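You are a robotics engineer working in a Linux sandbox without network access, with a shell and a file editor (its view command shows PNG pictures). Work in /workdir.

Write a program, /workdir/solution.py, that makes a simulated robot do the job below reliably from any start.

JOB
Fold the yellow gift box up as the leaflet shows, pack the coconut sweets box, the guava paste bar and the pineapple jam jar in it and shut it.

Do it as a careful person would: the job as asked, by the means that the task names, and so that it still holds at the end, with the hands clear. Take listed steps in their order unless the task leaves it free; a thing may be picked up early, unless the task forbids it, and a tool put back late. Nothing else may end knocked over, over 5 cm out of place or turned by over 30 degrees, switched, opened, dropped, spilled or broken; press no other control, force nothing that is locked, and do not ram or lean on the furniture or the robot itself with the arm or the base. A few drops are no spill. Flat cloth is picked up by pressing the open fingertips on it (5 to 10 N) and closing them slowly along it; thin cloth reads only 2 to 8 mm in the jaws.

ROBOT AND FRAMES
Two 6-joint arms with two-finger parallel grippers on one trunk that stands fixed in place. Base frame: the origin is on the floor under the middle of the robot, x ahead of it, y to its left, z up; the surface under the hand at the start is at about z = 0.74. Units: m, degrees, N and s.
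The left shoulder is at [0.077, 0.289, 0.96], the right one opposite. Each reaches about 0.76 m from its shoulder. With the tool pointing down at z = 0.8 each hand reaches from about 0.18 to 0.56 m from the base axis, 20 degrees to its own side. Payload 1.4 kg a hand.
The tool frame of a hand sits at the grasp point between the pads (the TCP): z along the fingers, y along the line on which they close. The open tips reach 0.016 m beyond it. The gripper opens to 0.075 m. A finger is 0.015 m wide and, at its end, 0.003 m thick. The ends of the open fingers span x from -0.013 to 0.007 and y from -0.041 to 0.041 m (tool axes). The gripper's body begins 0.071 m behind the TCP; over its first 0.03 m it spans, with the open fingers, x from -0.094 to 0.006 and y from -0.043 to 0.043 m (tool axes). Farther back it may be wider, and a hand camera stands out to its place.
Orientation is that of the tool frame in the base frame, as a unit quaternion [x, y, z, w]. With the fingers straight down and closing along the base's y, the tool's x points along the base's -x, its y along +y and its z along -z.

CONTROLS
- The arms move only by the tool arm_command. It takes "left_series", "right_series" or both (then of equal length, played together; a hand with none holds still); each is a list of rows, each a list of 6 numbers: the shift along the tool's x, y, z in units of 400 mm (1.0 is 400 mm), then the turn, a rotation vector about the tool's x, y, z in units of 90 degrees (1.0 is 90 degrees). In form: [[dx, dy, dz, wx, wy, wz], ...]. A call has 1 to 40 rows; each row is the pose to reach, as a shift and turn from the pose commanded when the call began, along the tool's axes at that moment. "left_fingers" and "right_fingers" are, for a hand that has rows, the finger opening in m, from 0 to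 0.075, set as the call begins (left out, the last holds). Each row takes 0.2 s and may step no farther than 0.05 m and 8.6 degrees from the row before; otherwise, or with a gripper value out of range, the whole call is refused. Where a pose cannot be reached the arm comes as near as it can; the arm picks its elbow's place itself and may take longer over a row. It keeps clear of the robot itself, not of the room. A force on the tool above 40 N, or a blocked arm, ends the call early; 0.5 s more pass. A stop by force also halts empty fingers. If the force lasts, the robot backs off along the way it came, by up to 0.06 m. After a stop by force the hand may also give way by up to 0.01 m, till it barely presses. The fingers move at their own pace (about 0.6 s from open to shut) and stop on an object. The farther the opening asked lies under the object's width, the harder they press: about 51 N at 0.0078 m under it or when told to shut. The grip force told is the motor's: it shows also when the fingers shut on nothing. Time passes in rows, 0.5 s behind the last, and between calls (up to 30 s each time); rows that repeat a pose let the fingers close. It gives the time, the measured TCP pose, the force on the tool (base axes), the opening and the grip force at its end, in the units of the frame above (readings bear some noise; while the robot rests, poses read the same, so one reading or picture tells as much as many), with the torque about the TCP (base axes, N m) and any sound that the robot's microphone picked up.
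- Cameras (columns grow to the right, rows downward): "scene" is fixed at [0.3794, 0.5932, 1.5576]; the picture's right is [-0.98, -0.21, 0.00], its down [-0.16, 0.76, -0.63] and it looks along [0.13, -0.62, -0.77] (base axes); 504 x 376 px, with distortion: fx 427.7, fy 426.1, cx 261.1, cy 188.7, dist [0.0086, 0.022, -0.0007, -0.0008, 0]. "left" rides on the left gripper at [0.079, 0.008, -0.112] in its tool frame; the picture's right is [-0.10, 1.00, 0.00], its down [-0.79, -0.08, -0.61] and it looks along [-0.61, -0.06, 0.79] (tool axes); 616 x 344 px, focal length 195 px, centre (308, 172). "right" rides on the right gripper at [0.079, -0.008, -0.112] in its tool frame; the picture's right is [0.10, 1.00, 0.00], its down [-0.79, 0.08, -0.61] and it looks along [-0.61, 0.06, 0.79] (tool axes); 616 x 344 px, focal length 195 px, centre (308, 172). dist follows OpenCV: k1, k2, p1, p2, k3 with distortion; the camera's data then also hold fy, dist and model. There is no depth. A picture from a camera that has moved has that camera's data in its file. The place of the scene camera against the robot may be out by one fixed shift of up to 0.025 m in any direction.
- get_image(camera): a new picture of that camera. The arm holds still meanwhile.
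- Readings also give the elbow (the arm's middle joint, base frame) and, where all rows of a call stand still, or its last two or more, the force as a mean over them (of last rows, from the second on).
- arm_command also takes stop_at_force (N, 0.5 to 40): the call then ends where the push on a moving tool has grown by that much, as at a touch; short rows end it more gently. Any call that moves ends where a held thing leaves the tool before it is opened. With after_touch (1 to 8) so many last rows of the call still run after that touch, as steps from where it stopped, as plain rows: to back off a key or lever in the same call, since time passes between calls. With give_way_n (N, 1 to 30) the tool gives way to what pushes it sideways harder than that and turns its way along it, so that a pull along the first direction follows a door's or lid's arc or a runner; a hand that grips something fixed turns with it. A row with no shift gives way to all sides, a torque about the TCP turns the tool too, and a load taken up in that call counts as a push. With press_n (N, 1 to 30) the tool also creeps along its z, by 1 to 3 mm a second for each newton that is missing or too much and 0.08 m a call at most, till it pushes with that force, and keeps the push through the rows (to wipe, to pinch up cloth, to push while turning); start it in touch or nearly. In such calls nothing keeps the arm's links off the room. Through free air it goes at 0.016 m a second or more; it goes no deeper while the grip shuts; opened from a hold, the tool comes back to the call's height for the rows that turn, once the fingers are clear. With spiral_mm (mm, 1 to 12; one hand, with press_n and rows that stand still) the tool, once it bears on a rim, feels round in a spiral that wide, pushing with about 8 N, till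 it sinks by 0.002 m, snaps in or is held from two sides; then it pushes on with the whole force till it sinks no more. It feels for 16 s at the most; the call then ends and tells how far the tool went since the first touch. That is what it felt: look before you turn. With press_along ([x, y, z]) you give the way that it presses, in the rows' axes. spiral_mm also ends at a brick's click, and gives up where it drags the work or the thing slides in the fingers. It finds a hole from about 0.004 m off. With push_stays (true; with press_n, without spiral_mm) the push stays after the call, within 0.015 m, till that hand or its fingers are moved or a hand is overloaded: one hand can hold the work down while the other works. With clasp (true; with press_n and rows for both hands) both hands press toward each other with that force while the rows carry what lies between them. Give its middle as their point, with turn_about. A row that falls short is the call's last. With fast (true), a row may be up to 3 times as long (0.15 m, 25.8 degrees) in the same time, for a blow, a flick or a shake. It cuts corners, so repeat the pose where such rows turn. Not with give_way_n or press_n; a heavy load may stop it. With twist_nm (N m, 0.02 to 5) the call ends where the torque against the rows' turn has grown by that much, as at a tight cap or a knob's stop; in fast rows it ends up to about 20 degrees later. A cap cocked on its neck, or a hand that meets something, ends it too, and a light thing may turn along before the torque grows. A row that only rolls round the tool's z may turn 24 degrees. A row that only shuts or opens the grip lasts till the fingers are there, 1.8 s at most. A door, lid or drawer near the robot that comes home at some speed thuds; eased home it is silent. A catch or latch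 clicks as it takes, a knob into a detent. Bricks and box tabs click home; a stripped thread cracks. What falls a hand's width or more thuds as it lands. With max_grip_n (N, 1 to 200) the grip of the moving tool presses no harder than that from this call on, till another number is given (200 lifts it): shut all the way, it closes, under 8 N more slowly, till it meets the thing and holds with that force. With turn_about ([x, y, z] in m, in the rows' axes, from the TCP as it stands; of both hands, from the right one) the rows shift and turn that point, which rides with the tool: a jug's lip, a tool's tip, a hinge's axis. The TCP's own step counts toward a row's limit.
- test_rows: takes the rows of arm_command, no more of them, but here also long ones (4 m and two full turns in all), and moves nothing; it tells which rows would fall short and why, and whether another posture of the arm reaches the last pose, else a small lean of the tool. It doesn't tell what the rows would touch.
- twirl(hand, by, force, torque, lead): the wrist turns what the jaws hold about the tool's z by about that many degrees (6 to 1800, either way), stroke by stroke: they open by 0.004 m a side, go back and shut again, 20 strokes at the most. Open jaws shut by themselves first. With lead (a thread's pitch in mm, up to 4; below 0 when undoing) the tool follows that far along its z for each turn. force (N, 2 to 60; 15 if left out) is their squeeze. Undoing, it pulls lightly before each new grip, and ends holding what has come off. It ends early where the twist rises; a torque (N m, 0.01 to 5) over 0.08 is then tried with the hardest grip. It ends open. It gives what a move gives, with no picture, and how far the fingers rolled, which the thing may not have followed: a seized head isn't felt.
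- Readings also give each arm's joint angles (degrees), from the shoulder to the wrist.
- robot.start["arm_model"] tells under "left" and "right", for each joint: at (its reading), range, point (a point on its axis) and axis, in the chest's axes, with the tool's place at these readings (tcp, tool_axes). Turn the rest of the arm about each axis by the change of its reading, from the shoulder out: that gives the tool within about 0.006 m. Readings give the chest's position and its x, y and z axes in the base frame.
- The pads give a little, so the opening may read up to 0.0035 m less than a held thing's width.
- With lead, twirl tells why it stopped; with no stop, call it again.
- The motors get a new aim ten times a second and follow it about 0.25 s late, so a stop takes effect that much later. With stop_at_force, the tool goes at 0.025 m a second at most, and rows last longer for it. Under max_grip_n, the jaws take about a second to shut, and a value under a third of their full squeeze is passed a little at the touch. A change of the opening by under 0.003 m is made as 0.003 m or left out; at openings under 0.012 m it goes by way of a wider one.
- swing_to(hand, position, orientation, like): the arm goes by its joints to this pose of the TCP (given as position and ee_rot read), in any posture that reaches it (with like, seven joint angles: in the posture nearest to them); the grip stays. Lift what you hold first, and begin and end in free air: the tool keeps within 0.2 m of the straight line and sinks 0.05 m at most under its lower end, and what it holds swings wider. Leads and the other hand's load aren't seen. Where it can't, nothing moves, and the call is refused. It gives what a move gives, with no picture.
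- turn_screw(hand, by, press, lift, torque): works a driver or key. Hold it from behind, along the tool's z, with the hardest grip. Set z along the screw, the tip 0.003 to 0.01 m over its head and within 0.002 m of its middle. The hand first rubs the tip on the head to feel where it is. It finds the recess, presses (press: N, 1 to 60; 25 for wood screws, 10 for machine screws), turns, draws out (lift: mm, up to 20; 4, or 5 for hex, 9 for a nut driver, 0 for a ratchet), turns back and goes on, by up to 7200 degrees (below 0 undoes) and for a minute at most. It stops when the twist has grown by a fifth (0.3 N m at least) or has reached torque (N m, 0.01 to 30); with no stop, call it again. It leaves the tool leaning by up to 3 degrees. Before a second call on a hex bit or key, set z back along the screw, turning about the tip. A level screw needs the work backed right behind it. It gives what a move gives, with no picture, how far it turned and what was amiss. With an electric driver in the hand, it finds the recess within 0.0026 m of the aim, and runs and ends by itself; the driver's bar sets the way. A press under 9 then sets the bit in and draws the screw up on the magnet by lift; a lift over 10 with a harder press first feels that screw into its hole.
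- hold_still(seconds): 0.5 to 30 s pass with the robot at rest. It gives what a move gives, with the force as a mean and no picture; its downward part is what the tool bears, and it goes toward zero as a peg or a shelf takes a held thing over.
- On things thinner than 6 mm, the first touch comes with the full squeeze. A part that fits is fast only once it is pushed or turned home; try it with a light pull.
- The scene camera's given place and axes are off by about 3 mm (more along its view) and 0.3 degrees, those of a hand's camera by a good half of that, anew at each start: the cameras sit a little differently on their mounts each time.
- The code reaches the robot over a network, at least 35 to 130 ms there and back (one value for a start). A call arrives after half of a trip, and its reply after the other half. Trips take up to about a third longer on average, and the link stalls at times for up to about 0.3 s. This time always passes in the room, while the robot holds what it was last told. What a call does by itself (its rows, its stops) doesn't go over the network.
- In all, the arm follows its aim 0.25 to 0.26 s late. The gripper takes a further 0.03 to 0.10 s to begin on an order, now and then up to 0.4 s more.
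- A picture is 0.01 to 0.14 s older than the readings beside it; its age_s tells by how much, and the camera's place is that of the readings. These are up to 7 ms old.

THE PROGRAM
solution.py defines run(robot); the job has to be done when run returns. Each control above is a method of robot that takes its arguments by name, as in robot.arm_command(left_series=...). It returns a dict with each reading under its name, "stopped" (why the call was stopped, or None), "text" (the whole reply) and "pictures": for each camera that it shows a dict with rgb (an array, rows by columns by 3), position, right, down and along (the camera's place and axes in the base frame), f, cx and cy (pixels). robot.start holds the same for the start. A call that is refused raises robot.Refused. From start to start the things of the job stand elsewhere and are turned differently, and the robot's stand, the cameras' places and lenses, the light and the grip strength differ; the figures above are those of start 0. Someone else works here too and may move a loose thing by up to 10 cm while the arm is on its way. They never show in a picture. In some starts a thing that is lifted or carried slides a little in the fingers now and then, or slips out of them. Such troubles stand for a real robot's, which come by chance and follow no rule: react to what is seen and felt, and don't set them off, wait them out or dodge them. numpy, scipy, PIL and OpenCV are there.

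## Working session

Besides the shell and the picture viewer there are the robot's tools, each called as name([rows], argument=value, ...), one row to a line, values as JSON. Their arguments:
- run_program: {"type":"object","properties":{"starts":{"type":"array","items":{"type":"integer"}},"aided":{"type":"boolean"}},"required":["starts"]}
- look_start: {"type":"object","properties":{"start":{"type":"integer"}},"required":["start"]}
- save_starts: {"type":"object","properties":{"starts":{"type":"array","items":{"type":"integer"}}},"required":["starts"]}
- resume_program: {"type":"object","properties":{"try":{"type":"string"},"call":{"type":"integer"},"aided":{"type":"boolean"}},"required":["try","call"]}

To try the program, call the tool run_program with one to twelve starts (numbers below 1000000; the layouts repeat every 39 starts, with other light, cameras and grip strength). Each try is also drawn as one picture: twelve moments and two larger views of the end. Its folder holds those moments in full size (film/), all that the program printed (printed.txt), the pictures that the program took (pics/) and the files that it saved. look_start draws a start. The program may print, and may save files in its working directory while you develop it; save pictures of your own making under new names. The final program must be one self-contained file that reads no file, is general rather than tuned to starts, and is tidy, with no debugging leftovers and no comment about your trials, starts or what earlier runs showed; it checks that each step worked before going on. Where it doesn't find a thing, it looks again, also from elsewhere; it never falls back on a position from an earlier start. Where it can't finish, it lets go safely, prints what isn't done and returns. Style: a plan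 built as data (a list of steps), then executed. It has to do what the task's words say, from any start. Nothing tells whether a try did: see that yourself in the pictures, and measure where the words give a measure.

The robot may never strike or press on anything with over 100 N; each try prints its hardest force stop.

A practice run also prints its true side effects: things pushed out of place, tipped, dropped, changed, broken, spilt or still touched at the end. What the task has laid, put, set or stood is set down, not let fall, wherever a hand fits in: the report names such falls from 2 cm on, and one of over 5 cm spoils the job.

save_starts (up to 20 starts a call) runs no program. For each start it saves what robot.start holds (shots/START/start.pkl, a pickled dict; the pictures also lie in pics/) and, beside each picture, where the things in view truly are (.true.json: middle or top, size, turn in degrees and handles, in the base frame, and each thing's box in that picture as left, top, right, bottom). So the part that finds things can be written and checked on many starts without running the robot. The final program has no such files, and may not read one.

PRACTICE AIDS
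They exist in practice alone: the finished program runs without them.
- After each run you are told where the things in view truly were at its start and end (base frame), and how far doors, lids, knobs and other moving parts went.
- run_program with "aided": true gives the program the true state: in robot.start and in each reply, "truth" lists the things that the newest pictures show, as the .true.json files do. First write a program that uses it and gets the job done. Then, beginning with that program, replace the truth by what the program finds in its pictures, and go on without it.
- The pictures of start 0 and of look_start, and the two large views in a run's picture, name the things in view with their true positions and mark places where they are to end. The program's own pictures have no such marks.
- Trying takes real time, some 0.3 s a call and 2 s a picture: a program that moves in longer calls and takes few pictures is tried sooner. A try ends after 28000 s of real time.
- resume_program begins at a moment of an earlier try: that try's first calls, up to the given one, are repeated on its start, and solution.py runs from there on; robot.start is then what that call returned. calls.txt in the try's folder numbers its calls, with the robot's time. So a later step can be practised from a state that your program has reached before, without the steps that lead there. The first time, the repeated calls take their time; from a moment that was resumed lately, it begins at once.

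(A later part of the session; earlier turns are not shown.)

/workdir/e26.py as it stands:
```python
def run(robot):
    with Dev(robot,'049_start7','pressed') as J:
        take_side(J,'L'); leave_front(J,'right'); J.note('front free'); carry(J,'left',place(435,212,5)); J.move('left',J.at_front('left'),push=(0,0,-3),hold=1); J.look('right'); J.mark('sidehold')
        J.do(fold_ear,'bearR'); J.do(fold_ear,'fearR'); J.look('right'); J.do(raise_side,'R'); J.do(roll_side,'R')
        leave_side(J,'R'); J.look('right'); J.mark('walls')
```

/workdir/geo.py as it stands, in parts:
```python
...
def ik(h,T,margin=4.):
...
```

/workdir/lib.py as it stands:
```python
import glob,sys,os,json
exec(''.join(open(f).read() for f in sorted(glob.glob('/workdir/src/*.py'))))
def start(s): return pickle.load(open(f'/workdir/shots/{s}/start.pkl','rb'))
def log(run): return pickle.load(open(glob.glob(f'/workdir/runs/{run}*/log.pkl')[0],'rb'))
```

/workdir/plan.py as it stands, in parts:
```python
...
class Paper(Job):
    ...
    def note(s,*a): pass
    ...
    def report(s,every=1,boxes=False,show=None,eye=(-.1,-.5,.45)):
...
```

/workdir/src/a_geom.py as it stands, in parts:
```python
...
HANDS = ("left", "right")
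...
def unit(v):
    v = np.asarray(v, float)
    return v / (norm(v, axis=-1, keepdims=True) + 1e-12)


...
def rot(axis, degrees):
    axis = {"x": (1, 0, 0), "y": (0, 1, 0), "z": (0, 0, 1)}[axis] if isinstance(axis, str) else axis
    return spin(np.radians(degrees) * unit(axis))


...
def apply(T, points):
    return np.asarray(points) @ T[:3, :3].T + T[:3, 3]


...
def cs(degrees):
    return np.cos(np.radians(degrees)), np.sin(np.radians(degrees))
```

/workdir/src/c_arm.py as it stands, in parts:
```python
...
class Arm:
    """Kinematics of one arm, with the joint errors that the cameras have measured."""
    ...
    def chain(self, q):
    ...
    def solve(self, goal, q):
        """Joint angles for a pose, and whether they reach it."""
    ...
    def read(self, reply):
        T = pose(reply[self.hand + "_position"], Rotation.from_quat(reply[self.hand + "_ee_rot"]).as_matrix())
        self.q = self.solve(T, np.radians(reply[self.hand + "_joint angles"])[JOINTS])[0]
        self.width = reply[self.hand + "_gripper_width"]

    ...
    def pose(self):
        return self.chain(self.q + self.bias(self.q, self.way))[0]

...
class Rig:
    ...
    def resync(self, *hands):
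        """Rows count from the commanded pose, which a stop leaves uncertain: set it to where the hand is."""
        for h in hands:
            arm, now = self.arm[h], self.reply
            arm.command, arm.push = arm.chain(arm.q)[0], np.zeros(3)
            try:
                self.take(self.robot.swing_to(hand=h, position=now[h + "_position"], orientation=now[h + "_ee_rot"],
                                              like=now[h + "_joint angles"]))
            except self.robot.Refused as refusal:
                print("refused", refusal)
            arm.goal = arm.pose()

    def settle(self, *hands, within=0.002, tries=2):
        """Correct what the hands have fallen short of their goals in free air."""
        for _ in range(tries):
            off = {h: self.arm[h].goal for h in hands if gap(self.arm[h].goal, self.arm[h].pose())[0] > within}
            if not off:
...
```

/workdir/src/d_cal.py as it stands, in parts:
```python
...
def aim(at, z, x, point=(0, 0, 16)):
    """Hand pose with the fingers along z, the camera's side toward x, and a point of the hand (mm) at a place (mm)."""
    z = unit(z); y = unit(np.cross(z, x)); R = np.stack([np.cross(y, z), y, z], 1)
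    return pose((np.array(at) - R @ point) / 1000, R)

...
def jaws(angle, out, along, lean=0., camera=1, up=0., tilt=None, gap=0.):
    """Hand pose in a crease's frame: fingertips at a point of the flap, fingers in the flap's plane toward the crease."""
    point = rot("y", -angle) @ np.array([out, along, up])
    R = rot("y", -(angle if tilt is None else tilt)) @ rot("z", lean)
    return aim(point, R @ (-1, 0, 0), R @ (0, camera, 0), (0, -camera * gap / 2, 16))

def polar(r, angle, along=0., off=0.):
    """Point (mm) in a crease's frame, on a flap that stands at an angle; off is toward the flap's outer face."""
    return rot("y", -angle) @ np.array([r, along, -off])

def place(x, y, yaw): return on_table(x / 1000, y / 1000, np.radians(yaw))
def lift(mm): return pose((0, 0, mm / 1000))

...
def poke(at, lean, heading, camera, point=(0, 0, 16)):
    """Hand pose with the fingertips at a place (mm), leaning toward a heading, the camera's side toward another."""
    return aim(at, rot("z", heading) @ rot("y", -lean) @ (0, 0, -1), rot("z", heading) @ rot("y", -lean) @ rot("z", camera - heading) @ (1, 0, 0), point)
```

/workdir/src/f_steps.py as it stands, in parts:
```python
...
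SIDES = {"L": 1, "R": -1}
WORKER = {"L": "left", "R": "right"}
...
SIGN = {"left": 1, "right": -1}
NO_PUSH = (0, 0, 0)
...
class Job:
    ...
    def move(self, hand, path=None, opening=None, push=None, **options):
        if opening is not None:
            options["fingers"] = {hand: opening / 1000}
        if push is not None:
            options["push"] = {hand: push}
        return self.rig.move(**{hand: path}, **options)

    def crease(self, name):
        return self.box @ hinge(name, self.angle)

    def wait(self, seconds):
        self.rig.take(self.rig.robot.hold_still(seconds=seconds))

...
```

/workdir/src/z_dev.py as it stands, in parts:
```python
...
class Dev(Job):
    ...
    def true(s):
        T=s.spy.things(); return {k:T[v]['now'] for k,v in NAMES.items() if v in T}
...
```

resume_program(try="049_start7", call=146, aided=true)

```text
start 7: the program ran to its end; ended at 384 s after 39 calls; force stops 0; side effects: sweets box left side is still touched; sweets box left inner is still touched; picture: runs/050_start7/film.png
truly, at the start (base frame, m): yellow gift box middle [0.481, 0.098, 0.741], turned -84.0 degrees; coconut sweets box middle [0.59, -0.188, 0.765], turned -86.0 degrees; yellow gift box inside top [0.485, 0.099, 0.743], turned -84.0 degrees; guava paste bar middle [0.505, -0.188, 0.762], turned -86.0 degrees; pineapple jam jar middle [0.423, -0.189, 0.769], turned -89.0 degrees; yellow gift box front wall middle [0.399, 0.09, 0.741], turned to 0.0 degrees (shut 90.0, open 0.0); yellow gift box left front ear middle [0.389, 0.209, 0.741], turned to -0.0 degrees (shut 90.0, open 0.0); yellow gift box right front ear middle [0.412, -0.029, 0.741], turned to -0.0 degrees (shut 90.0, open 0.0); yellow gift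 box left outer wall middle [0.469, 0.222, 0.741], turned to -0.0 degrees (shut 90.0, open 0.0); yellow gift box left wall top middle [0.466, 0.25, 0.741], turned to 0.0 degrees (shut 90.0, open 0.0); sweets board middle [0.505, -0.188, 0.745], turned -89.0 degrees; yellow gift box left inner wall middle [0.463, 0.278, 0.741], turned to 0.0 degrees (shut 90.0, open 0.0); yellow gift box right inner wall middle [0.498, -0.082, 0.741], turned to 0.0 degrees (shut 90.0, open 0.0); yellow gift box right outer wall middle [0.493, -0.025, 0.741], turned to -0.0 degrees (shut 90.0, open 0.0); yellow gift box right wall top middle [0.496, -0.054, 0.741], turned to 0.0 degrees (shut 90.0, open 0.0); yellow gift box back wall middle [0.563, 0.106, 0.741], turned to -0.0 degrees (shut 90.0, open 0.0)
truly, at the end (base frame, m): yellow gift box middle [0.428, 0.221, 0.741], turned -84.0 degrees; coconut sweets box middle [0.59, -0.188, 0.765], turned -86.0 degrees; yellow gift box inside top [0.432, 0.221, 0.743], turned -84.0 degrees; guava paste bar middle [0.505, -0.188, 0.762], turned -86.0 degrees; yellow gift box left front ear middle [0.386, 0.312, 0.766], turned to 89.5 degrees (shut 90.0, open 0.0); yellow gift box left inner wall middle [0.418, 0.312, 0.768], turned to 97.4 degrees (shut 90.0, open 0.0); yellow gift box left outer wall middle [0.418, 0.319, 0.767], turned to 89.7 degrees (shut 90.0, open 0.0); yellow gift box left wall top middle [0.418, 0.315, 0.793], turned to 83.1 degrees (shut 90.0, open 0.0); yellow gift box right lid wing middle [0.493, 0.122, 0.849], turned to -0.6 degrees (shut 90.0, open 0.0); yellow gift box right front ear middle [0.39, 0.098, 0.766], turned to 16.5 degrees (shut 90.0, open 0.0); yellow gift box right back ear middle [0.47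, 0.128, 0.766], turned to 85.4 degrees (shut 90.0, open 0.0); yellow gift box front wall middle [0.371, 0.215, 0.767], turned to 88.3 degrees (shut 90.0, open 0.0); yellow gift box left lid wing middle [0.471, 0.331, 0.849], turned to 1.2 degrees (shut 90.0, open 0.0); yellow gift box right outer wall middle [0.441, 0.097, 0.742], turned to 0.0 degrees (shut 90.0, open 0.0); yellow gift box lid middle [0.482, 0.226, 0.847], turned to 4.5 degrees (shut 90.0, open 0.0); yellow gift box right inner wall middle [0.446, 0.047, 0.761], turned to -0.4 degrees (shut 90.0, open 0.0)
truly, parts that move: yellow gift box front wall turns from 90 (shut) to 0 (open) degrees: 0 at the start, 0 to 88.9 on the way, 88.3 at the end; yellow gift box left front ear turns from 90 (shut) to 0 (open) degrees: -0 at the start, -0 to 90.3 on the way, 89.5 at the end; yellow gift box right front ear turns from 90 (shut) to 0 (open) degrees: -0 at the start, -0.9 to 22 on the way, 16.5 at the end; yellow gift box left outer wall turns from 90 (shut) to 0 (open) degrees: -0 at the start, -0 to 90.5 on the way, 89.7 at the end; yellow gift box left wall top turns from 90 (shut) to 0 (open) degrees: 0 at the start, 0 to 98.3 on the way, 83.1 at the end; yellow gift box left inner wall turns from 90 (shut) to 0 (open) degrees: 0 at the start, 0 to 99 on the way, 97.4 at the end; yellow gift box right inner wall turns from 90 (shut) to 0 (open) degrees: 0 at the start, -0.4 to 11.1 on the way, -0.4 at the end; yellow gift box right outer wall turns from 90 (shut) to 0 (open) degrees: -0 at the start, -0.4 to 3.5 on the way, 0 at the end
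152 front free box+0,+0,+0 front=88 back=88 lid=5 fearL=90 bearL=90 outerL=90 topL=82 innerL=98
155 look right box-3,+0,+0 front=88 back=88 fearL=90 bearL=90 outerL=90 topL=82 innerL=98
MARK sidehold 155
157 bent l(-17,108,20)e(-5,13,-2)w9 r(47,-63,40)e(6,0,16)w0 box+2,+16,+2 front=88 back=89 fearL=90 bearL=90 outerL=90 topL=83 innerL=98 bearR=144
159 rest box+2,+11,+1 z1 t1 front=88 back=89 fearL=90 bearL=90 outerL=90 topL=83 innerL=98 bearR=86
MARK fold_ear_bearR 159
161 bent l(-15,103,21)e(-3,8,-1)w9 r(-32,-55,43)e(9,7,19)w0 box+2,+10,+1 z2 t1 front=88 fearL=90 bearL=90 outerL=90 topL=83 innerL=98 fearR=22 bearR=86
163 rest box+1,+10,+1 z2 t1 front=88 fearL=90 bearL=90 outerL=90 topL=83 innerL=98 fearR=22 bearR=86
MARK fold_ear_fearR 163
164 look right box+1,+10,+1 z2 t1 front=88 fearL=90 bearL=90 outerL=90 topL=83 innerL=98 fearR=22 bearR=86
166 lifted l(-17,100,40)e(-2,1,-1)w9 r(-5,-217,25)e(10,7,13)w0 box-2,+2,+0 z31 t7 front=88 back=89 lid=5 fearL=90 bearL=90 outerL=90 topL=83 innerL=98 fearR=22
170 look right box-6,+0,+0 z2 t1 front=88 fearL=90 bearL=90 outerL=90 topL=83 innerL=97 fearR=22 bearR=85 outerR=4 topR=82 innerR=10
MARK raise_side_R 170
175 90 r(-16,-97,32)e(-1,-10,-10)w49 box+0,+0,+0 front=88 fearL=90 bearL=90 outerL=90 topL=83 innerL=97 fearR=18 bearR=85 topR=38
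176 110 r(-17,-96,23)e(-2,-11,-12)w44 box+0,+0,+0 front=88 fearL=90 bearL=90 outerL=90 topL=83 innerL=97 fearR=15 bearR=85 topR=38
177 125 r(-17,-95,19)e(-2,-10,-10)w40 box+0,+0,+0 front=88 fearL=90 bearL=90 outerL=90 topL=83 innerL=98 fearR=15 bearR=85 topR=38
178 140 r(-17,-95,16)e(-2,-9,-8)w35 box+0,+0,+0 front=88 fearL=90 bearL=90 outerL=90 topL=83 innerL=98 fearR=15 bearR=85 topR=38
179 155 r(-18,-96,13)e(-3,-8,-7)w26 box+0,+0,+0 front=88 fearL=90 bearL=90 outerL=90 topL=83 innerL=98 fearR=16 bearR=85 topR=38
181 shut l(-16,96,18)e(-8,1,-4)w9 r(-17,-96,8)e(-2,-1,-8)w0 box+0,+0,+0 front=88 fearL=90 bearL=90 outerL=90 topL=83 innerL=97 fearR=16 bearR=85 topR=38
MARK roll_side_R 181
185 look right box+0,+0,+0 front=88 lid=4 fearL=90 bearL=90 outerL=90 topL=83 innerL=97 fearR=16 bearR=85
MARK walls 185
```

```bash
cd /workdir; grep -n "^13[5-7]\b" -A1 runs/049_start7/calls.txt | cut -c1-420 | head; python3 - <<'P'
from lib import *
a=Arm(start(7),'right')
for run,lo,hi in (('049_start7',133,139),('050_start7',149,168)):
  for e in log(run):
    if lo<=e['n']<=hi and 'right_position' in e['r']:
        a.read(e['r']); qc=a.solve(e['arm']['right']['command'],a.q)[0]
        print(e['n'],e['name'][:5],np.degrees(qc-a.q).round(1),e['arm']['right']['way'],e['r']['right_wrist_force'],e['r']['stopped'])
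P
```

```text
135:135 293.5 s arm_command
136:136 294.9 s arm_command
137:137 295.7 s swing_to
138-138 297.5 s arm_command
133 arm_c [ 0.   2.  -0.4  2.4 -0.4 -0.4] [-1.  1. -1.  1. -1. -1.] [-1.5, -0.2, 2.7] None
134 arm_c [ 0.   2.1 -0.6  2.7 -0.4 -0.5] [-1.  1. -1.  1. -1. -1.] [-1.0, -1.7, 2.3] None
135 arm_c [ 0.   2.1 -0.6  2.7 -0.4 -0.5] [-1.  1. -1.  1. -1. -1.] [-1.1, -0.8, 2.1] None
136 arm_c [ 0.   2.2 -0.6  2.7 -0.5 -0.6] [-1.  1. -1.  1. -1. -1.] [-1.2, -1.2, 1.5] stopped in row 2 (left hand): the held thing left the tool; the commanded pose is now the measured one
137 swing [ 0.1  2.2 -0.6  2.7 -0.5 -0.6] [-1.  1. -1.  1. -1. -1.] [-0.4, -0.9, 1.2] None
138 arm_c [ 0.1  2.2 -0.5  2.6 -0.5 -0.6] [-1.  1. -1.  1. -1. -1.] [0.6, 0.2, 0.4] None
139 arm_c [ 0.1  2.1 -0.5  2.6 -0.5 -0.6] [-1.  1. -1.  1. -1. -1.] [-0.2, 0.3, -0.5] None
149 arm_c [ 0.1  2.2 -0.6  2.8 -0.5 -0.7] [-1.  1. -1.  1. -1. -1.] [0.5, -0.3, -0.3] None
150 arm_c [-0.5  1.5 -1.9  1.9 -0.9  0.5] [-1.  1. -1.  1. -1.  1.] [-1.4, -0.5, -2.9] None
151 arm_c [-0.3  1.5 -1.6  1.8 -0.9  0.2] [-1.  1. -1.  1. -1.  1.] [0.0, -0.2, 0.0] None
152 arm_c [-0.5  1.2 -2.8  4.2 -1.1 -1.5] [-1. -1. -1.  1. -1. -1.] [-0.8, -0.6, -0.8] None
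153 arm_c [-0.4  1.4 -2.6  3.8 -0.9 -1.4] [-1. -1. -1.  1. -1. -1.] [1.0, 0.4, -1.1] None
154 arm_c [-0.3  1.4 -2.7  3.9 -0.8 -1.4] [-1. -1. -1.  1. -1. -1.] [0.0, 0.7, 0.0] None
156 arm_c [ 0.3  3.4 -1.3  2.   0.8 -1. ] [ 1.  1.  1. -1.  1.  1.] [-1.3, -0.8, 1.7] None
157 arm_c [ 0.3  2.9 -1.9  2.2 -1.2 -0.8] [-1.  1. -1.  1. -1. -1.] [-2.9, -3.0, 1.6] None
158 hold_ [ 0.3  2.9 -1.6  2.  -0.9 -0.8] [-1.  1. -1.  1. -1. -1.] [-2.8, -2.9, 0.3] None
159 arm_c [-0.3  0.5 -0.2  4.9 -1.  -1.6] [-1. -1.  1.  1. -1. -1.] [1.5, 0.5, 0.3] None
160 arm_c [ 0.4  2.8 -0.3  2.3  0.5 -0.9] [ 1.  1.  1. -1.  1.  1.] [1.2, 0.3, -0.4] None
161 arm_c [0.3 1.1 0.1 1.4 0.5 0.1] [ 1. -1.  1. -1.  1.  1.] [2.0, 1.6, -1.2] None
162 hold_ [ 0.3  1.1  0.1  1.4  0.5 -0.1] [ 1. -1.  1. -1.  1.  1.] [1.6, 1.6, -0.4] None
163 arm_c [-0.2  1.3 -1.5  5.5 -0.8 -2. ] [-1. -1.  1.  1. -1. -1.] [1.9, 0.7, -1.0] None
165 arm_c [-0.4 -0.2 -0.3  2.4  1.6  0.4] [-1. -1.  1. -1.  1.  1.] [1.7, 1.0, -0.1] None
166 arm_c [ 0.   1.9 -0.8  2.1  0.6 -1.1] [ 1.  1. -1. -1.  1.  1.] [-0.7, -1.0, 1.1] None
167 arm_c [ 0.   2.3 -1.   2.   0.4 -0.5] [ 1.  1. -1. -1.  1.  1.] [-1.3, -1.2, 0.7] None
168 arm_c [ 0.   1.9 -0.9  1.9 -0.4 -0.5] [ 1.  1. -1. -1.  1.  1.] [-1.0, -1.5, -0.2] None
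```

```bash
cd /workdir
python3 - <<'P'
s=open('/workdir/src/c_arm.py').read()
s=s.replace('''            arm.goal = arm.pose()

    def settle''','''            arm.goal = arm.pose()
        for h in set(HANDS) - set(hands):
            arm = self.arm[h]
            arm.command, arm.push = arm.chain(arm.q)[0], np.zeros(3)

    def settle''')
open('/workdir/src/c_arm.py','w').write(s)
P
sed -i "s/take_side(J,'L'); leave/J.rig.resync(*HANDS); take_side(J,'L'); leave/" e26.py; ./t e26.py G
```

```text
resume 049_start7 146
dry ok
```

resume_program(try="049_start7", call=146, aided=true)

```text
start 7: the program ran to its end; ended at 385 s after 41 calls; force stops 0; side effects: sweets box left side is still touched; sweets box left inner is still touched; picture: runs/051_start7/film.png
truly, at the start (base frame, m): yellow gift box middle [0.481, 0.098, 0.741], turned -84.0 degrees; coconut sweets box middle [0.59, -0.188, 0.765], turned -86.0 degrees; yellow gift box inside top [0.485, 0.099, 0.743], turned -84.0 degrees; guava paste bar middle [0.505, -0.188, 0.762], turned -86.0 degrees; pineapple jam jar middle [0.423, -0.189, 0.769], turned -89.0 degrees; yellow gift box front wall middle [0.399, 0.09, 0.741], turned to 0.0 degrees (shut 90.0, open 0.0); yellow gift box left front ear middle [0.389, 0.209, 0.741], turned to -0.0 degrees (shut 90.0, open 0.0); yellow gift box right front ear middle [0.412, -0.029, 0.741], turned to -0.0 degrees (shut 90.0, open 0.0); yellow gift box left outer wall middle [0.469, 0.222, 0.741], turned to -0.0 degrees (shut 90.0, open 0.0); yellow gift box left wall top middle [0.466, 0.25, 0.741], turned to 0.0 degrees (shut 90.0, open 0.0); sweets board middle [0.505, -0.188, 0.745], turned -89.0 degrees; yellow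 gift box left inner wall middle [0.463, 0.278, 0.741], turned to 0.0 degrees (shut 90.0, open 0.0); yellow gift box right inner wall middle [0.498, -0.082, 0.741], turned to 0.0 degrees (shut 90.0, open 0.0); yellow gift box right outer wall middle [0.493, -0.025, 0.741], turned to -0.0 degrees (shut 90.0, open 0.0); yellow gift box right wall top middle [0.496, -0.054, 0.741], turned to 0.0 degrees (shut 90.0, open 0.0); yellow gift box back wall middle [0.563, 0.106, 0.741], turned to -0.0 degrees (shut 90.0, open 0.0)
truly, at the end (base frame, m): yellow gift box middle [0.428, 0.221, 0.741], turned -85.0 degrees; coconut sweets box middle [0.59, -0.188, 0.765], turned -86.0 degrees; yellow gift box inside top [0.432, 0.221, 0.743], turned -85.0 degrees; guava paste bar middle [0.505, -0.188, 0.762], turned -86.0 degrees; yellow gift box left front ear middle [0.386, 0.312, 0.767], turned to 89.7 degrees (shut 90.0, open 0.0); yellow gift box left inner wall middle [0.419, 0.312, 0.768], turned to 97.2 degrees (shut 90.0, open 0.0); yellow gift box left outer wall middle [0.418, 0.318, 0.767], turned to 90.2 degrees (shut 90.0, open 0.0); yellow gift box left wall top middle [0.419, 0.315, 0.793], turned to 83.3 degrees (shut 90.0, open 0.0); yellow gift box right wall top middle [0.436, 0.126, 0.793], turned to 78.4 degrees (shut 90.0, open 0.0); yellow gift box right front ear middle [0.404, 0.123, 0.767], turned to 89.5 degrees (shut 90.0, open 0.0); yellow gift box right inner wall middle [0.436, 0.13, 0.769], turned to 100.7 degrees (shut 90.0, open 0.0); yellow gift box right outer wall middle [0.437, 0.123, 0.767], turned to 89.5 degrees (shut 90.0, open 0.0); yellow gift box right lid wing middle [0.493, 0.121, 0.849], turned to 5.4 degrees (shut 90.0, open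 0.0); yellow gift box right back ear middle [0.469, 0.129, 0.767], turned to 89.5 degrees (shut 90.0, open 0.0); yellow gift box front wall middle [0.37, 0.215, 0.767], turned to 88.1 degrees (shut 90.0, open 0.0); yellow gift box left lid wing middle [0.475, 0.331, 0.849], turned to 1.2 degrees (shut 90.0, open 0.0)
truly, parts that move: yellow gift box front wall turns from 90 (shut) to 0 (open) degrees: 0 at the start, 0 to 88.1 on the way, 88.1 at the end; yellow gift box left front ear turns from 90 (shut) to 0 (open) degrees: -0 at the start, -0 to 89.8 on the way, 89.7 at the end; yellow gift box right front ear turns from 90 (shut) to 0 (open) degrees: -0 at the start, -0.9 to 147.4 on the way, 89.5 at the end; yellow gift box left outer wall turns from 90 (shut) to 0 (open) degrees: -0 at the start, -0 to 90.4 on the way, 90.2 at the end; yellow gift box left wall top turns from 90 (shut) to 0 (open) degrees: 0 at the start, 0 to 83.3 on the way, 83.3 at the end; yellow gift box left inner wall turns from 90 (shut) to 0 (open) degrees: 0 at the start, 0 to 97.7 on the way, 97.2 at the end; yellow gift box right inner wall turns from 90 (shut) to 0 (open) degrees: 0 at the start, 0 to 106.7 on the way, 100.7 at the end; yellow gift box right outer wall turns from 90 (shut) to 0 (open) degrees: -0 at the start, -0 to 90.5 on the way, 89.5 at the end
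154 front free box+0,+2,+0 front=88 back=88 fearL=90 bearL=90 outerL=90 topL=83 innerL=98
157 look right box-1,+0,+0 front=88 fearL=90 bearL=90 outerL=90 topL=83 innerL=98
MARK sidehold 157
159 bent l(-16,104,20)e(-3,9,-2)w9 r(38,-68,18)e(-5,-6,-7)w0 box+1,+11,+1 back=89 fearL=90 bearL=90 outerL=90 topL=83 innerL=97 bearR=133 wingR=7
161 rest box+1,+6,+0 z2 t0 front=88 fearL=90 bearL=90 outerL=90 topL=83 innerL=97 bearR=77 wingR=5
MARK fold_ear_bearR 161
163 bent l(-15,100,21)e(-2,5,-1)w9 r(-39,-65,21)e(2,-3,-3)w0 box+1,+7,+0 z2 t1 front=88 fearL=90 bearL=90 outerL=90 topL=83 innerL=98 fearR=147 bearR=77
165 rest box+0,+6,+0 z2 t1 front=88 fearL=90 bearL=90 outerL=90 topL=83 innerL=98 fearR=86 bearR=77 wingR=5
MARK fold_ear_fearR 165
166 look right box+0,+6,+0 z2 t1 front=88 fearL=90 bearL=90 outerL=90 topL=83 innerL=98 fearR=86 bearR=77 wingR=5
168 lifted l(-18,99,39)e(-3,1,-2)w9 r(-17,-224,9)e(-2,-1,-3)w0 box-2,+2,+0 z31 t6 front=88 back=89 lid=3 fearL=90 bearL=90 outerL=90 topL=83 innerL=98
172 look right box-6,+1,+0 z2 t1 fearL=90 bearL=90 outerL=90 topL=83 innerL=97 fearR=86 bearR=83 outerR=46 topR=8 innerR=7 wingR=5
MARK raise_side_R 172
177 90 r(-15,-89,38)e(0,-2,-3)w49 box+0,+1,+0 fearL=90 bearL=90 outerL=90 topL=83 innerL=97 fearR=90 bearR=90 outerR=90 topR=82 innerR=10 wingR=5
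178 110 r(-15,-87,32)e(0,-3,-2)w44 box+0,+1,+0 fearL=90 bearL=90 outerL=90 topL=83 innerL=97 fearR=90 bearR=90 outerR=90 topR=99 innerR=12 wingR=5
179 125 r(-15,-85,27)e(0,-1,-3)w41 box+0,+1,+0 front=88 fearL=90 bearL=90 outerL=90 topL=83 innerL=97 fearR=90 bearR=90 outerR=90 topR=100 innerR=27
180 140 r(-17,-86,18)e(-2,0,-6)w35 box+0,+1,+0 front=88 fearL=90 bearL=90 outerL=90 topL=83 innerL=97 fearR=90 bearR=90 outerR=90 topR=99 innerR=47
181 155 r(-17,-86,17)e(-2,2,-3)w27 box+0,+1,+0 front=88 fearL=90 bearL=90 outerL=90 topL=83 innerL=97 fearR=90 bearR=90 outerR=90 topR=99 innerR=55
183 shut l(-17,97,18)e(-9,4,-4)w9 r(-17,-92,8)e(-2,3,-8)w9 box+0,+1,+0 front=88 fearL=90 bearL=90 outerL=90 topL=83 innerL=97 fearR=90 bearR=90 outerR=90 topR=74 innerR=107
MARK roll_side_R 183
187 look right box+0,+1,+0 front=88 fearL=90 outerL=90 topL=83 innerL=97 fearR=90 bearR=90 outerR=90 topR=78 innerR=101 wingR=5
MARK walls 187
```

```bash
cd /workdir
python3 - <<'P'
import json,glob,numpy as np
R=[]
for s in range(39):
    f=glob.glob(f'shots/{s}/pics/*scene*.true.json')[0]; T=json.load(open(f)); T=T if isinstance(T,list) else T.get('things',T)
    D={t['name']:t for t in T}
    if s==0: print([ (k,v.get('size')) for k,v in D.items() if 'gift' not in k], [v for k,v in D.items() if 'goal' in k or 'inside' in k][:2])
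    R.append([x for n in ('coconut sweets box','guava paste bar','pineapple jam jar','sweets board') for x in ([*(np.array(D[n]['centre'][:2])*1000),D[n].get('yaw',0)] if n in D else [np.nan]*3)])
R=np.array(R); np.set_printoptions(suppress=True,linewidth=200,precision=0)
print(np.nanmin(R,0)); print(np.nanmax(R,0)); print(np.isnan(R).sum(0)); print(R[:12])
P
cat geo.py | head -70
```

```text
[('coconut sweets box', [0.072, 0.042, 0.03]), ('guava paste bar', [0.072, 0.036, 0.024]), ('pineapple jam jar', [0.043, 0.043, 0.039]), ('sweets board', [0.12, 0.25, 0.01])] [{'name': 'yellow gift box inside', 'top': [0.402, 0.078, 0.743], 'size': [0.152, 0.086], 'yaw': -82.0}]
[ 559. -256. -110.  478. -229. -110.  401. -264. -113.  478. -229. -112.]
[ 619. -145.  -55.  534. -188.  -55.  462. -186.  -58.  534. -188.  -58.]
[0 0 0 0 0 0 0 0 0 6 6 6]
[[ 568. -159.  -59.  492. -198.  -59.  420. -237.  -62.  492. -198.  -62.]
 [ 600. -193.  -69.  519. -220.  -69.  441. -245.  -72.  519. -220.  -72.]
 [ 559. -159.  -63.  481. -194.  -63.  407. -228.  -66.  481. -194.  -66.]
 [ 600. -194.  -86.  515. -196.  -86.  433. -198.  -89.  515. -196.  -89.]
 [ 615. -249. -102.  533. -227. -102.  453. -206. -105.  533. -227. -105.]
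 [ 566. -196.  -74.  483. -215.  -74.  403. -234.  -77.  483. -215.  -77.]
 [ 566. -212.  -77.  483. -228.  -77.  402. -243.  -80.  483. -228.  -80.]
 [ 590. -188.  -86.  505. -188.  -86.  423. -189.  -89.  505. -188.  -89.]
 [ 563. -251. -102.  481. -229. -102.  402. -207. -105.  481. -229. -105.]
 [ 582. -184.  -68.  502. -211.  -68.  424. -237.  -71.  502. -211.  -71.]
 [ 607. -214.  -85.  522. -217.  -85.  440. -219.  -88.   nan   nan   nan]
 [ 603. -145.  -55.  531. -190.  -55.  462. -234.  -58.  531. -190.  -58.]]
"""offline collision model and viewer"""
from lib import *
from scipy.spatial import ConvexHull, cKDTree
S7=start(7); ARM={h:Arm(S7,h) for h in HANDS}
def boxpts(x,y,z): return np.array([(a,b,c) for a in x for b in y for c in z],float)
def cyl(a,b,r,n=12,r2=None):
    a,b=np.array(a,float),np.array(b,float); z=unit(b-a); x=unit(np.cross(z,[.3,.5,.81])); y=np.cross(z,x)
    t=np.linspace(0,2*np.pi,n,endpoint=False)[:,None]; ring=np.cos(t)*x+np.sin(t)*y
    return np.r_[a+ring*r,b+ring*(r2 or r)]
class Part:
    def __init__(s,name,V,gap_=.004):
        s.name=name; s.V=V; H=ConvexHull(V); s.eq=H.equations; s.tri=H.simplices; P=[V[H.vertices]]
        for t in s.tri:
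            a,b,c=V[t]; n=int(max(norm(b-a),norm(c-a),norm(c-b))/gap_)+1
            i,j=np.meshgrid(np.arange(n+1),np.arange(n+1)); m=i+j<=n
            P.append(a+np.outer(i[m]/n,b-a)+np.outer(j[m]/n,c-a))
        P=np.concatenate(P); _,k=np.unique(np.round(P/(gap_*.8)).astype(int),axis=0,return_index=True); s.P=np.r_[V[H.vertices],P[k]]
        s.eq=np.unique(np.round(s.eq,6),axis=0); s.c=V.mean(0); s.r=norm(V-s.c,axis=1).max()
    def sd(s,P): return (P@s.eq[:,:3].T+s.eq[:,3]).max(1)
SEC=[(15.5,-5,2),(0,-20,5),(-21,-42,11),(-35,-60,17),(-52,-96,24)]
def finger(sg): return [Part('finger',np.array([(x,sg*y,z) for z,x0,t in SEC[i:j] for x in (x0,6) for y in (0,t)])/1000,.002 if i==0 else .004) for i,j in ((0,3),(2,4),(3,5))]
FING={1:finger(1),-1:finger(-1)}
def hand_parts(h):
    s=1 if h=='left' else -1
    return [Part('body',boxpts((-98,6),(-43,43),(-55,-85))/1000),Part('motor',cyl((-44,0,-85),(-44,0,-135),30)/1000,.006),
      Part('stick',cyl((-20,0,-120),(85,8*s,-122),6,6)/1000),Part('camera',(boxpts((-13,13),(-13,13),(-13,13))@rot('y',-38).T+(86,8*s,-121))/1000)]
HAND={h:hand_parts(h) for h in HANDS}
def link_parts(h):
    a=ARM[h]; p=a.points; ax=a.axes; up=unit(p[5]-a.home[:3,3]+a.home[:3,0]*.044)
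    p5=p[5]+ax[5]*((p[4]-p[5])@ax[5])
    L={}
    L[5]=[Part('j6',cyl(p[5]-ax[5]*.004,p5+ax[5]*.031,.031),.007)]
    d=unit(p[4]-p5)
    L[4]=[Part('j5',cyl(p5+d*.033,p5+d*.097,.031),.007),Part('j45',np.r_[cyl(p[3]-ax[3]*.034,p[3]+ax[3]*.034,.031),cyl(p5+d*.04,p5+d*.06,.031)],.007)]
    L[3]=[Part('fore',cyl(p[3],p[2]+unit(np.cross(ax[2],p[3]-p[2]))*-.055*np.sign(np.cross(ax[2],p[3]-p[2])[2])*-1,.030),.01)]
    L[2]=[Part('upper',cyl(p[1],p[2],.032),.012)]
    return L
LINK={h:link_parts(h) for h in HANDS}
def frames(a,q):
    R,t=np.eye(3),np.zeros(3); F=[np.eye(4)]
    for i in range(6):
        pt=R@a.points[i]+t; R=R@spin(a.axes[i]*(q[i]-a.q0[i])); t=pt-R@a.points[i]; F.append(pose(t,R))
    return F
def arm_parts(h,q,w=.075,T=None):
    a=ARM[h]; out=[]
    if q is not None:
        F=frames(a,q); T=F[6]@a.home
        out+=[(p,F[k]) for k,ps in LINK[h].items() for p in ps]
    out+=[(p,T) for p in HAND[h]]+[(p,T@pose((0,sg*w/2,0))) for sg in (1,-1) for p in FING[sg]]
    return out
def dist(A,Bp,far=.06,exact=False):
    best=(far,'','')
    for p,T in A:
        c=apply(T,p.c)
        for o,U in Bp:
            if norm(c-apply(U,o.c))-p.r-o.r>best[0]: continue
            X=inv(U)@T; P=apply(X,p.P); d=max(o.sd(P).min(),-1); 
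            if d>best[0]: continue
            d2=p.sd(apply(inv(X),o.P)).min(); 
            d=max(d,d2) if min(d,d2)>0 else min(d,d2)
            if exact and 0<d<best[0]: d=cKDTree(o.P).query(P)[0].min()
            if d<best[0]: best=(d,p.name,o.name)
    return best
PANEL={n:Part(n,np.array([(*p,z) for p in P for z in (0,CARD)]),.003) for n,P in POLY.items()}
def box_parts(B,ang): return [(PANEL[n],B@T) for n,T in panel_poses(ang).items()]
def render(items,eye,at,f=900,size=(640,480),up=(0,0,1)):
    z=unit(np.array(at)-eye); x=unit(np.cross(z,up)); y=np.cross(z,x); C=inv(pose(eye,np.stack([x,y,z],1)))
    W,H=size; im=np.full((H,W,3),225,np.uint8); zb=np.zeros((H,W))
    for parts,col in items:
        for p,T in parts:
```

```bash
cd /workdir; sed -n 70,200p geo.py | grep -n "def ik" -A14; cat > c6.py <<'E'
from plan import *
import json,glob
def grasp(x,y,z,yaw,cam,pitch,tilt):
    # yaw: long axis; camera toward cam*long axis; pitch about closing axis; tilt of the closing axis (lean toward +x)
    R=rot('z',yaw)@rot('x',-tilt)@rot('y',pitch)
    return aim((x,y,z),R@(0,0,-1),R@(cam,0,0))
for x,y,yaw in ((619,-250,-105),(603,-145,-55),(607,-214,-85),(566,-196,-74),(531,-190,-55),(533,-227,-102),(650,-200,-85)):
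    out=[]
    for cam in (1,-1):
        for pitch in (-25,0,25):
            for tilt in range(0,50,4):
                m=min(ik('right',grasp(x,y,z,yaw,cam,pitch,-tilt))[1] for z in (757,800,850))
                if m>8: break
            out.append((cam,pitch,tilt))
    print(x,y,yaw,out)
print(grasp(600,-200,757,-90,1,0,-20)[:3,2])
E
python3 c6.py
```

```text
22:def ik(h,T,margin=4.):
23-    a=ARM[h]; best=None
24-    for q0 in (a.q0,np.radians([30 if h=='left' else -30,50,60,40,90,0])):
25-        q,ok=a.solve(T,q0)
26-        q=(q-a.limits.mean(1)+np.pi)%(2*np.pi)-np.pi+a.limits.mean(1)
27-        if ok:
28-            m=np.degrees(np.diff(a.limits)[:,0]/2-np.abs(q-a.limits.mean(1))); m[2]=min(m[2],np.degrees(q[2])-15)
29-            if best is None or m.min()>best[1]: best=(q,m.min(),int(m.argmin())+1)
30-            if best[1]>0: break
31-    return best or (None,-99,0)
619 -250 -105 [(1, -25, 36), (1, 0, 16), (1, 25, 8), (-1, -25, 48), (-1, 0, 8), (-1, 25, 4)]
603 -145 -55 [(1, -25, 4), (1, 0, 12), (1, 25, 48), (-1, -25, 8), (-1, 0, 20), (-1, 25, 36)]
607 -214 -85 [(1, -25, 20), (1, 0, 12), (1, 25, 12), (-1, -25, 12), (-1, 0, 12), (-1, 25, 12)]
566 -196 -74 [(1, -25, 4), (1, 0, 4), (1, 25, 8), (-1, -25, 4), (-1, 0, 4), (-1, 25, 12)]
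531 -190 -55 [(1, -25, 0), (1, 0, 0), (1, 25, 48), (-1, -25, 0), (-1, 0, 0), (-1, 25, 16)]
533 -227 -102 [(1, -25, 16), (1, 0, 0), (1, 25, 0), (-1, -25, 48), (-1, 0, 0), (-1, 25, 0)]
650 -200 -85 [(1, -25, 32), (1, 0, 20), (1, 25, 20), (-1, -25, 24), (-1, 0, 20), (-1, 25, 24)]
[ 0.342   0.     -0.9397]
```

```bash
cd /workdir; cat >> src/f_steps.py <<'E'


def at_tuck(job, hand, angle, lean=75):
    s = SIGN[hand]
    return job.crease("tuck") @ jaws(angle, 27, s * 64, s * lean, s)


def fold_tuck(job, hand, lean=75):
    at = lambda angle: at_tuck(job, hand, angle, lean)
    job.move(hand, [lift(30) @ at(0) @ pose((0, 0, -.06)), at(0) @ pose((0, 0, -.045))], opening=34, hold=1)
    job.move(hand, at(0), step=.012, hold=1)
    job.move(hand, opening=0, hold=4, max_grip_n=30)
    job.note("pinch", hand)
    job.move(hand, [at(a) for a in range(15, 146, 13)], turn=7, hold=2)
    job.note("bent", hand)
    job.wait(5)
    job.move(hand, [at(a) for a in (125, 105, 85)], turn=7)
    job.move(hand, opening=30, hold=2)
    job.move(hand, at(85) @ pose((0, 0, -.06)), step=.015)
    job.angle["tuck"] = 80
    job.note("rest")


def fold_wing(job, side, first=(60, 85, 100), last=(62, 55, 70)):
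    hand, s = WORKER[side], SIDES[side]
    lid = job.crease("lid") @ pose(R=rot("y", -job.angle["lid"]))
    def at(t, r=32, off=4., height=52):
        c, n = cs(t)
        point = np.array([height, s * (87.3 + r * c + off * n), r * n - off * c])
        lean, heading, camera = (np.interp(t, (30, 130), pair) for pair in zip(first, last))
        return job.box @ poke(apply(inv(job.box) @ lid, point / 1000) * 1000, lean, -s * heading, s * camera)
    job.move(hand, [lift(40) @ at(0, 90, 28), at(0, 75, 28)], opening=0, hold=1)
    job.move(hand, [at(0, 34, 28), at(0, 33, 10)] + [at(t) for t in range(10, 161, 15)] + [at(168)], step=.012, hold=1)
    job.note("bent", *HANDS)
    job.wait(5)
    job.move(hand, [at(t) for t in (140, 120, 100, 80)] + [at(80, 32, 25), lift(30) @ at(80, 32, 60)], step=.015)
    job.note("rest")


def at_corner(job, hand, open_, tuck, on_lid, on_tuck, v=25, side=0):
    """Hand pose and opening with one fingertip on the lid and one on the tuck flap, so many mm from their crease."""
    way = lambda a: np.array([cs(a)[0], 0, cs(a)[1]])
    corner = np.array([57.5, v, 52.4]) + 108.5 * way(180 - open_)
    upper = corner + on_lid * way(-open_) + 1.4 * way(90 - open_)
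    lower = corner + on_tuck * way(180 - open_ + tuck) + 1.4 * way(90 - open_ + tuck)
    y = unit(upper - lower)
    z = rot(y, side) @ np.cross(y, (0, -1, 0))
    return job.box @ aim((upper + lower) / 2, z, (0, SIGN[hand] * -1, 0)), norm(upper - lower)
E
cat > c7.py <<'E'
from plan import *
A=dict(front=88,back=88,lid=5,fearL=90,bearL=90,outerL=90,topL=83,innerL=97,fearR=90,bearR=90,outerR=90,topR=83,innerR=97)
for pl in ((410,40,0),(410,40,20),(410,40,-20),(380,60,0),(440,20,0)):
  for h in HANDS:
    for lean in (85,70,55):
        J=Paper(place(*pl),A)
        for a in (0,45,90,120,145): J.angle['tuck']=a; J.move(h,at_tuck(J,h,a,lean))
        print(pl,h,lean,J.report(boxes=True))
E
python3 c7.py | sed 's/goods40//'
```

```text
(410, 40, 0) left 85 L(-10, 'J4@2') R(35, 'J4@0') arms(40,) bx274  wall-330 low-8 box(4, 'l', 'body', 'wingL', 4)
(410, 40, 0) left 70 L(-60, 'J4@4') R(35, 'J4@0') arms(40,) bx226  wall-330 low-32 box(-2, 'l', 'body', 'outerL', 3)
(410, 40, 0) left 55 L(-64, 'J4@4') R(35, 'J4@0') arms(40,) bx187  wall-330 low-64 box(-9, 'l', 'body', 'front', 3)
(410, 40, 0) right 85 L(33, 'J4@0') R(-22, 'J4@4') arms(40,) bx271 goods3 wall-326 low24 box(4, 'r', 'body', 'wingR', 4)
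(410, 40, 0) right 70 L(33, 'J4@0') R(-42, 'J5@3') arms(40,) bx226 goods-23 wall-325 low-49 box(-2, 'r', 'body', 'outerR', 3)
(410, 40, 0) right 55 L(33, 'J4@0') R(-52, 'J4@4') arms(40,) bx192 goods-16 wall-324 low-57 box(-9, 'r', 'body', 'front', 3)
(410, 40, 20) left 85 L(-39, 'J4@4') R(35, 'J4@0') arms(40,) bx190  wall-330 low24 box(4, 'l', 'body', 'wingL', 4)
(410, 40, 20) left 70 L(-55, 'J4@3') R(35, 'J4@0') arms(40,) bx154  wall-330 low-51 box(-2, 'l', 'body', 'outerL', 3)
(410, 40, 20) left 55 L(-66, 'J4@4') R(35, 'J4@0') arms(40,) bx134  wall-330 low-52 box(-9, 'l', 'body', 'front', 3)
(410, 40, 20) right 85 L(33, 'J4@0') R(-99, 'J0@0') arms(40,) bx120 goods-27 wall-326 low-6 box(4, 'r', 'body', 'wingR', 4)
(410, 40, 20) right 70 L(33, 'J4@0') R(-62, 'J3@4') arms(40,) bx87 goods-23 wall-325 low-48 box(-2, 'r', 'body', 'outerR', 3)
(410, 40, 20) right 55 L(33, 'J4@0') R(-52, 'J4@4') arms(40,) bx259 goods-23 wall-324 low-73 box(-9, 'r', 'body', 'front', 3)
(410, 40, -20) left 85 L(-99, 'J0@0') R(35, 'J4@0') arms(40,) bx284  wall-330 low-14 box(4, 'l', 'body', 'wingL', 4)
(410, 40, -20) left 70 L(-80, 'J4@4') R(35, 'J4@0') arms(40,) bx307  wall-330 low-54 box(-2, 'l', 'body', 'outerL', 3)
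(410, 40, -20) left 55 L(-68, 'J4@4') R(35, 'J4@0') arms(40,) bx260  wall-330 low-81 box(-9, 'l', 'body', 'front', 3)
(410, 40, -20) right 85 L(33, 'J4@0') R(-31, 'J4@4') arms(40,) bx192 goods14 wall-325 low24 box(4, 'r', 'body', 'wingR', 4)
(410, 40, -20) right 70 L(33, 'J4@0') R(-48, 'J4@4') arms(40,) bx161 goods27 wall-324 low-5 box(-2, 'r', 'body', 'outerR', 3)
(410, 40, -20) right 55 L(33, 'J4@0') R(-55, 'J4@4') arms(40,) bx145 goods25 wall-323 low-49 box(-9, 'r', 'body', 'front', 3)
(380, 60, 0) left 85 L(-18, 'J4@2') R(35, 'J4@0') arms(40,) bx244  wall-330 low13 box(4, 'l', 'body', 'wingL', 4)
(380, 60, 0) left 70 L(-72, 'J4@4') R(35, 'J4@0') arms(40,) bx198  wall-330 low-37 box(-2, 'l', 'body', 'outerL', 3)
(380, 60, 0) left 55 L(-74, 'J4@4') R(35, 'J4@0') arms(40,) bx157  wall-330 low-66 box(-9, 'l', 'body', 'front', 3)
(380, 60, 0) right 85 L(33, 'J4@0') R(-24, 'J4@4') arms(40,) bx241 goods12 wall-325 low24 box(4, 'r', 'body', 'wingR', 4)
(380, 60, 0) right 70 L(33, 'J4@0') R(-41, 'J5@4') arms(40,) bx197 goods-23 wall-324 low-50 box(-2, 'r', 'body', 'outerR', 3)
(380, 60, 0) right 55 L(33, 'J4@0') R(-54, 'J4@4') arms(40,) bx166 goods12 wall-322 low-55 box(-9, 'r', 'body', 'front', 3)
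(440, 20, 0) left 85 L(-15, 'J4@3') R(35, 'J4@0') arms(40,) bx302  wall-330 low-13 box(4, 'l', 'body', 'wingL', 4)
(440, 20, 0) left 70 L(-50, 'J4@4') R(35, 'J4@0') arms(40,) bx255  wall-330 low-29 box(-2, 'l', 'body', 'outerL', 3)
(440, 20, 0) left 55 L(-56, 'J4@4') R(35, 'J4@0') arms(40,) bx218  wall-330 low-62 box(-9, 'l', 'body', 'front', 3)
(440, 20, 0) right 85 L(33, 'J4@0') R(-19, 'J4@4') arms(40,) bx300 goods-19 wall-327 low-14 box(4, 'r', 'body', 'wingR', 4)
(440, 20, 0) right 70 L(33, 'J4@0') R(-38, 'J5@3') arms(40,) bx255 goods-23 wall-326 low-47 box(-2, 'r', 'body', 'outerR', 3)
(440, 20, 0) right 55 L(33, 'J4@0') R(-50, 'J4@4') arms(40,) bx218 goods-19 wall-325 low-59 box(-9, 'r', 'body', 'front', 3)
```

```bash
cd /workdir; python3 - <<'P'
s=open('/workdir/src/f_steps.py').read()
a=s.index('def at_tuck('); b=s.index('def fold_wing(')
s=s[:a]+'''def fold_tuck(job, hand, v=30, camera=1, slant=0):
    at = lambda angle, tilt=None, gap=0: job.crease("tuck") @ jaws(angle, 27, v, slant, camera, tilt=tilt) @ pose((0, camera * gap / 2000, 0))
    job.move(hand, [at(0) @ pose((0, 0, -.06)), at(0) @ pose((0, 0, -.035))], opening=36, hold=1)
    job.move(hand, at(0), step=.012, hold=1)
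    job.move(hand, opening=0, hold=4, max_grip_n=30)
    job.note("pinch", hand)
    job.move(hand, [at(a) for a in (15, 30, 45, 60)], hold=2)
    job.note("bent", hand)
    for angle, tilt, gap, force in ((70, 60, 8, 3), (85, 58, 14, 3.5), (100, 55, 20, 4), (115, 52, 24, 4), (130, 50, 28, 4.5), (145, 50, 28, 4.5)):
        job.move(hand, at(angle, tilt, gap), opening=gap, push=job.crease("tuck")[:3, :3] @ polar(0, angle, 0, -force), step=.008)
        job.note(angle, hand)
    job.wait(5)
    job.move(hand, [at(a, 50, 40) for a in (120, 95, 70)], opening=40, push=NO_PUSH)
    job.move(hand, at(70, 50, 40) @ pose((0, 0, -.04)), step=.015)
    job.angle["tuck"] = 80
    job.note("rest")


'''+s[b:]
open('/workdir/src/f_steps.py','w').write(s)
P
cat > c7.py <<'E'
from plan import *
A=dict(front=88,back=88,lid=5,fearL=90,bearL=90,outerL=90,topL=83,innerL=97,fearR=90,bearR=90,outerR=90,topR=83,innerR=97)
for pl in ((410,60,0),(410,60,25),(410,60,-25),(450,60,0),(450,60,25),(450,60,-25)):
  for h in HANDS:
    for cam in (1,-1):
        J=Paper(place(*pl),A)
        fold_tuck(J,h,30*SIGN[h],cam)
        m=min((round(ik(h,T[h])[1]),ik(h,T[h])[2],k) for k,(T,*_) in enumerate(J.states))
        print(pl,h,cam,m,end=' | ')
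  print()
J=Paper(place(450,60,0),A); fold_tuck(J,'right',-30,1)
for k in (1,6,9,12): print((apply(inv(J.box)@J.states[k][0]['right'],[(0,s*J.states[k][1]['right']/2,.016) for s in (1,-1)])*1000).round())
E
python3 c7.py
```

```text
(410, 60, 0) left 1 (-99, 0, 0) | (410, 60, 0) left -1 (-2, 4, 0) | (410, 60, 0) right 1 (-99, 0, 0) | (410, 60, 0) right -1 (-99, 0, 0) | 
(410, 60, 25) left 1 (-99, 0, 0) | (410, 60, 25) left -1 (-38, 6, 16) | (410, 60, 25) right 1 (-99, 0, 0) | (410, 60, 25) right -1 (-99, 0, 0) | 
(410, 60, -25) left 1 (-99, 0, 0) | (410, 60, -25) left -1 (-99, 0, 0) | (410, 60, -25) right 1 (-56, 6, 16) | (410, 60, -25) right -1 (-99, 0, 0) | 
(450, 60, 0) left 1 (-99, 0, 0) | (450, 60, 0) left -1 (-99, 0, 0) | (450, 60, 0) right 1 (-99, 0, 0) | (450, 60, 0) right -1 (-99, 0, 0) | 
(450, 60, 25) left 1 (-99, 0, 0) | (450, 60, 25) left -1 (-31, 6, 16) | (450, 60, 25) right 1 (-99, 0, 0) | (450, 60, 25) right -1 (-99, 0, 0) | 
(450, 60, -25) left 1 (-99, 0, 0) | (450, 60, -25) left -1 (-99, 0, 0) | (450, 60, -25) right 1 (-99, 0, 0) | (450, 60, -25) right -1 (-99, 0, 0) | 
[[ 67. -30. 224.]
 [ 31. -30. 222.]]
[[ 29. -30. 173.]
 [ 29. -30. 173.]]
[[ 37. -30. 172.]
 [ 26. -30. 155.]]
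[[ 55. -30. 160.]
 [ 38. -30. 138.]]
```

```bash
cd /workdir; cat > c8.py <<'E'
from plan import *
print(np.degrees(ARM['left'].limits).round())
for z in (760,800,850,900,930,970):
    row=[]
    for r in (250,300,350,400,450,500,550,600):
        ok=[l for l in range(-40,111,5) if ik('left',poke((60+r,300,z),l,0,-90))[1]>4]
        row.append('%d:%s'%(r,(ok[0],ok[-1]) if ok else ''))
    print(z,' '.join(row))
for z in (850,930):
    row=[]
    for r in (300,350,400,450,500,550):
        ok=[l for l in range(0,111,5) if ik('left',poke((60+r,300,z),l,-90,180))[1]>4]
        row.append('%d:%s'%(r,(ok[0],ok[-1]) if ok else ''))
    print('side',z,' '.join(row))
E
python3 c8.py
```

```text
[[-148.  173.]
 [ -88.  118.]
 [   2.  175.]
 [ -88.   88.]
 [   2.  178.]
 [-118.  118.]]
760 250:(-40, 30) 300:(-35, 45) 350:(-30, 55) 400:(-20, 60) 450:(-15, 65) 500:(-5, 70) 550:(5, 75) 600:(20, 85)
800 250:(-40, 35) 300:(-35, 45) 350:(-25, 60) 400:(-20, 65) 450:(-10, 70) 500:(0, 75) 550:(10, 80) 600:(20, 85)
850 250:(-30, 40) 300:(-25, 50) 350:(-20, 65) 400:(-15, 70) 450:(-5, 75) 500:(0, 75) 550:(10, 85) 600:(20, 90)
900 250:(-20, 50) 300:(-15, 55) 350:(-10, 65) 400:(-5, 75) 450:(0, 80) 500:(5, 80) 550:(15, 85) 600:(25, 95)
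930 250:(-15, 60) 300:(-10, 60) 350:(-10, 70) 400:(-5, 80) 450:(5, 80) 500:(10, 85) 550:(15, 90) 600:(25, 95)
970 250:(-5, 65) 300:(-5, 70) 350:(0, 75) 400:(5, 85) 450:(10, 85) 500:(15, 90) 550:(20, 95) 600:(30, 100)
side 850 300:(0, 60) 350:(0, 60) 400:(0, 50) 450:(0, 30) 500: 550:
side 930 300:(0, 45) 350:(0, 40) 400:(0, 15) 450: 500: 550:
```

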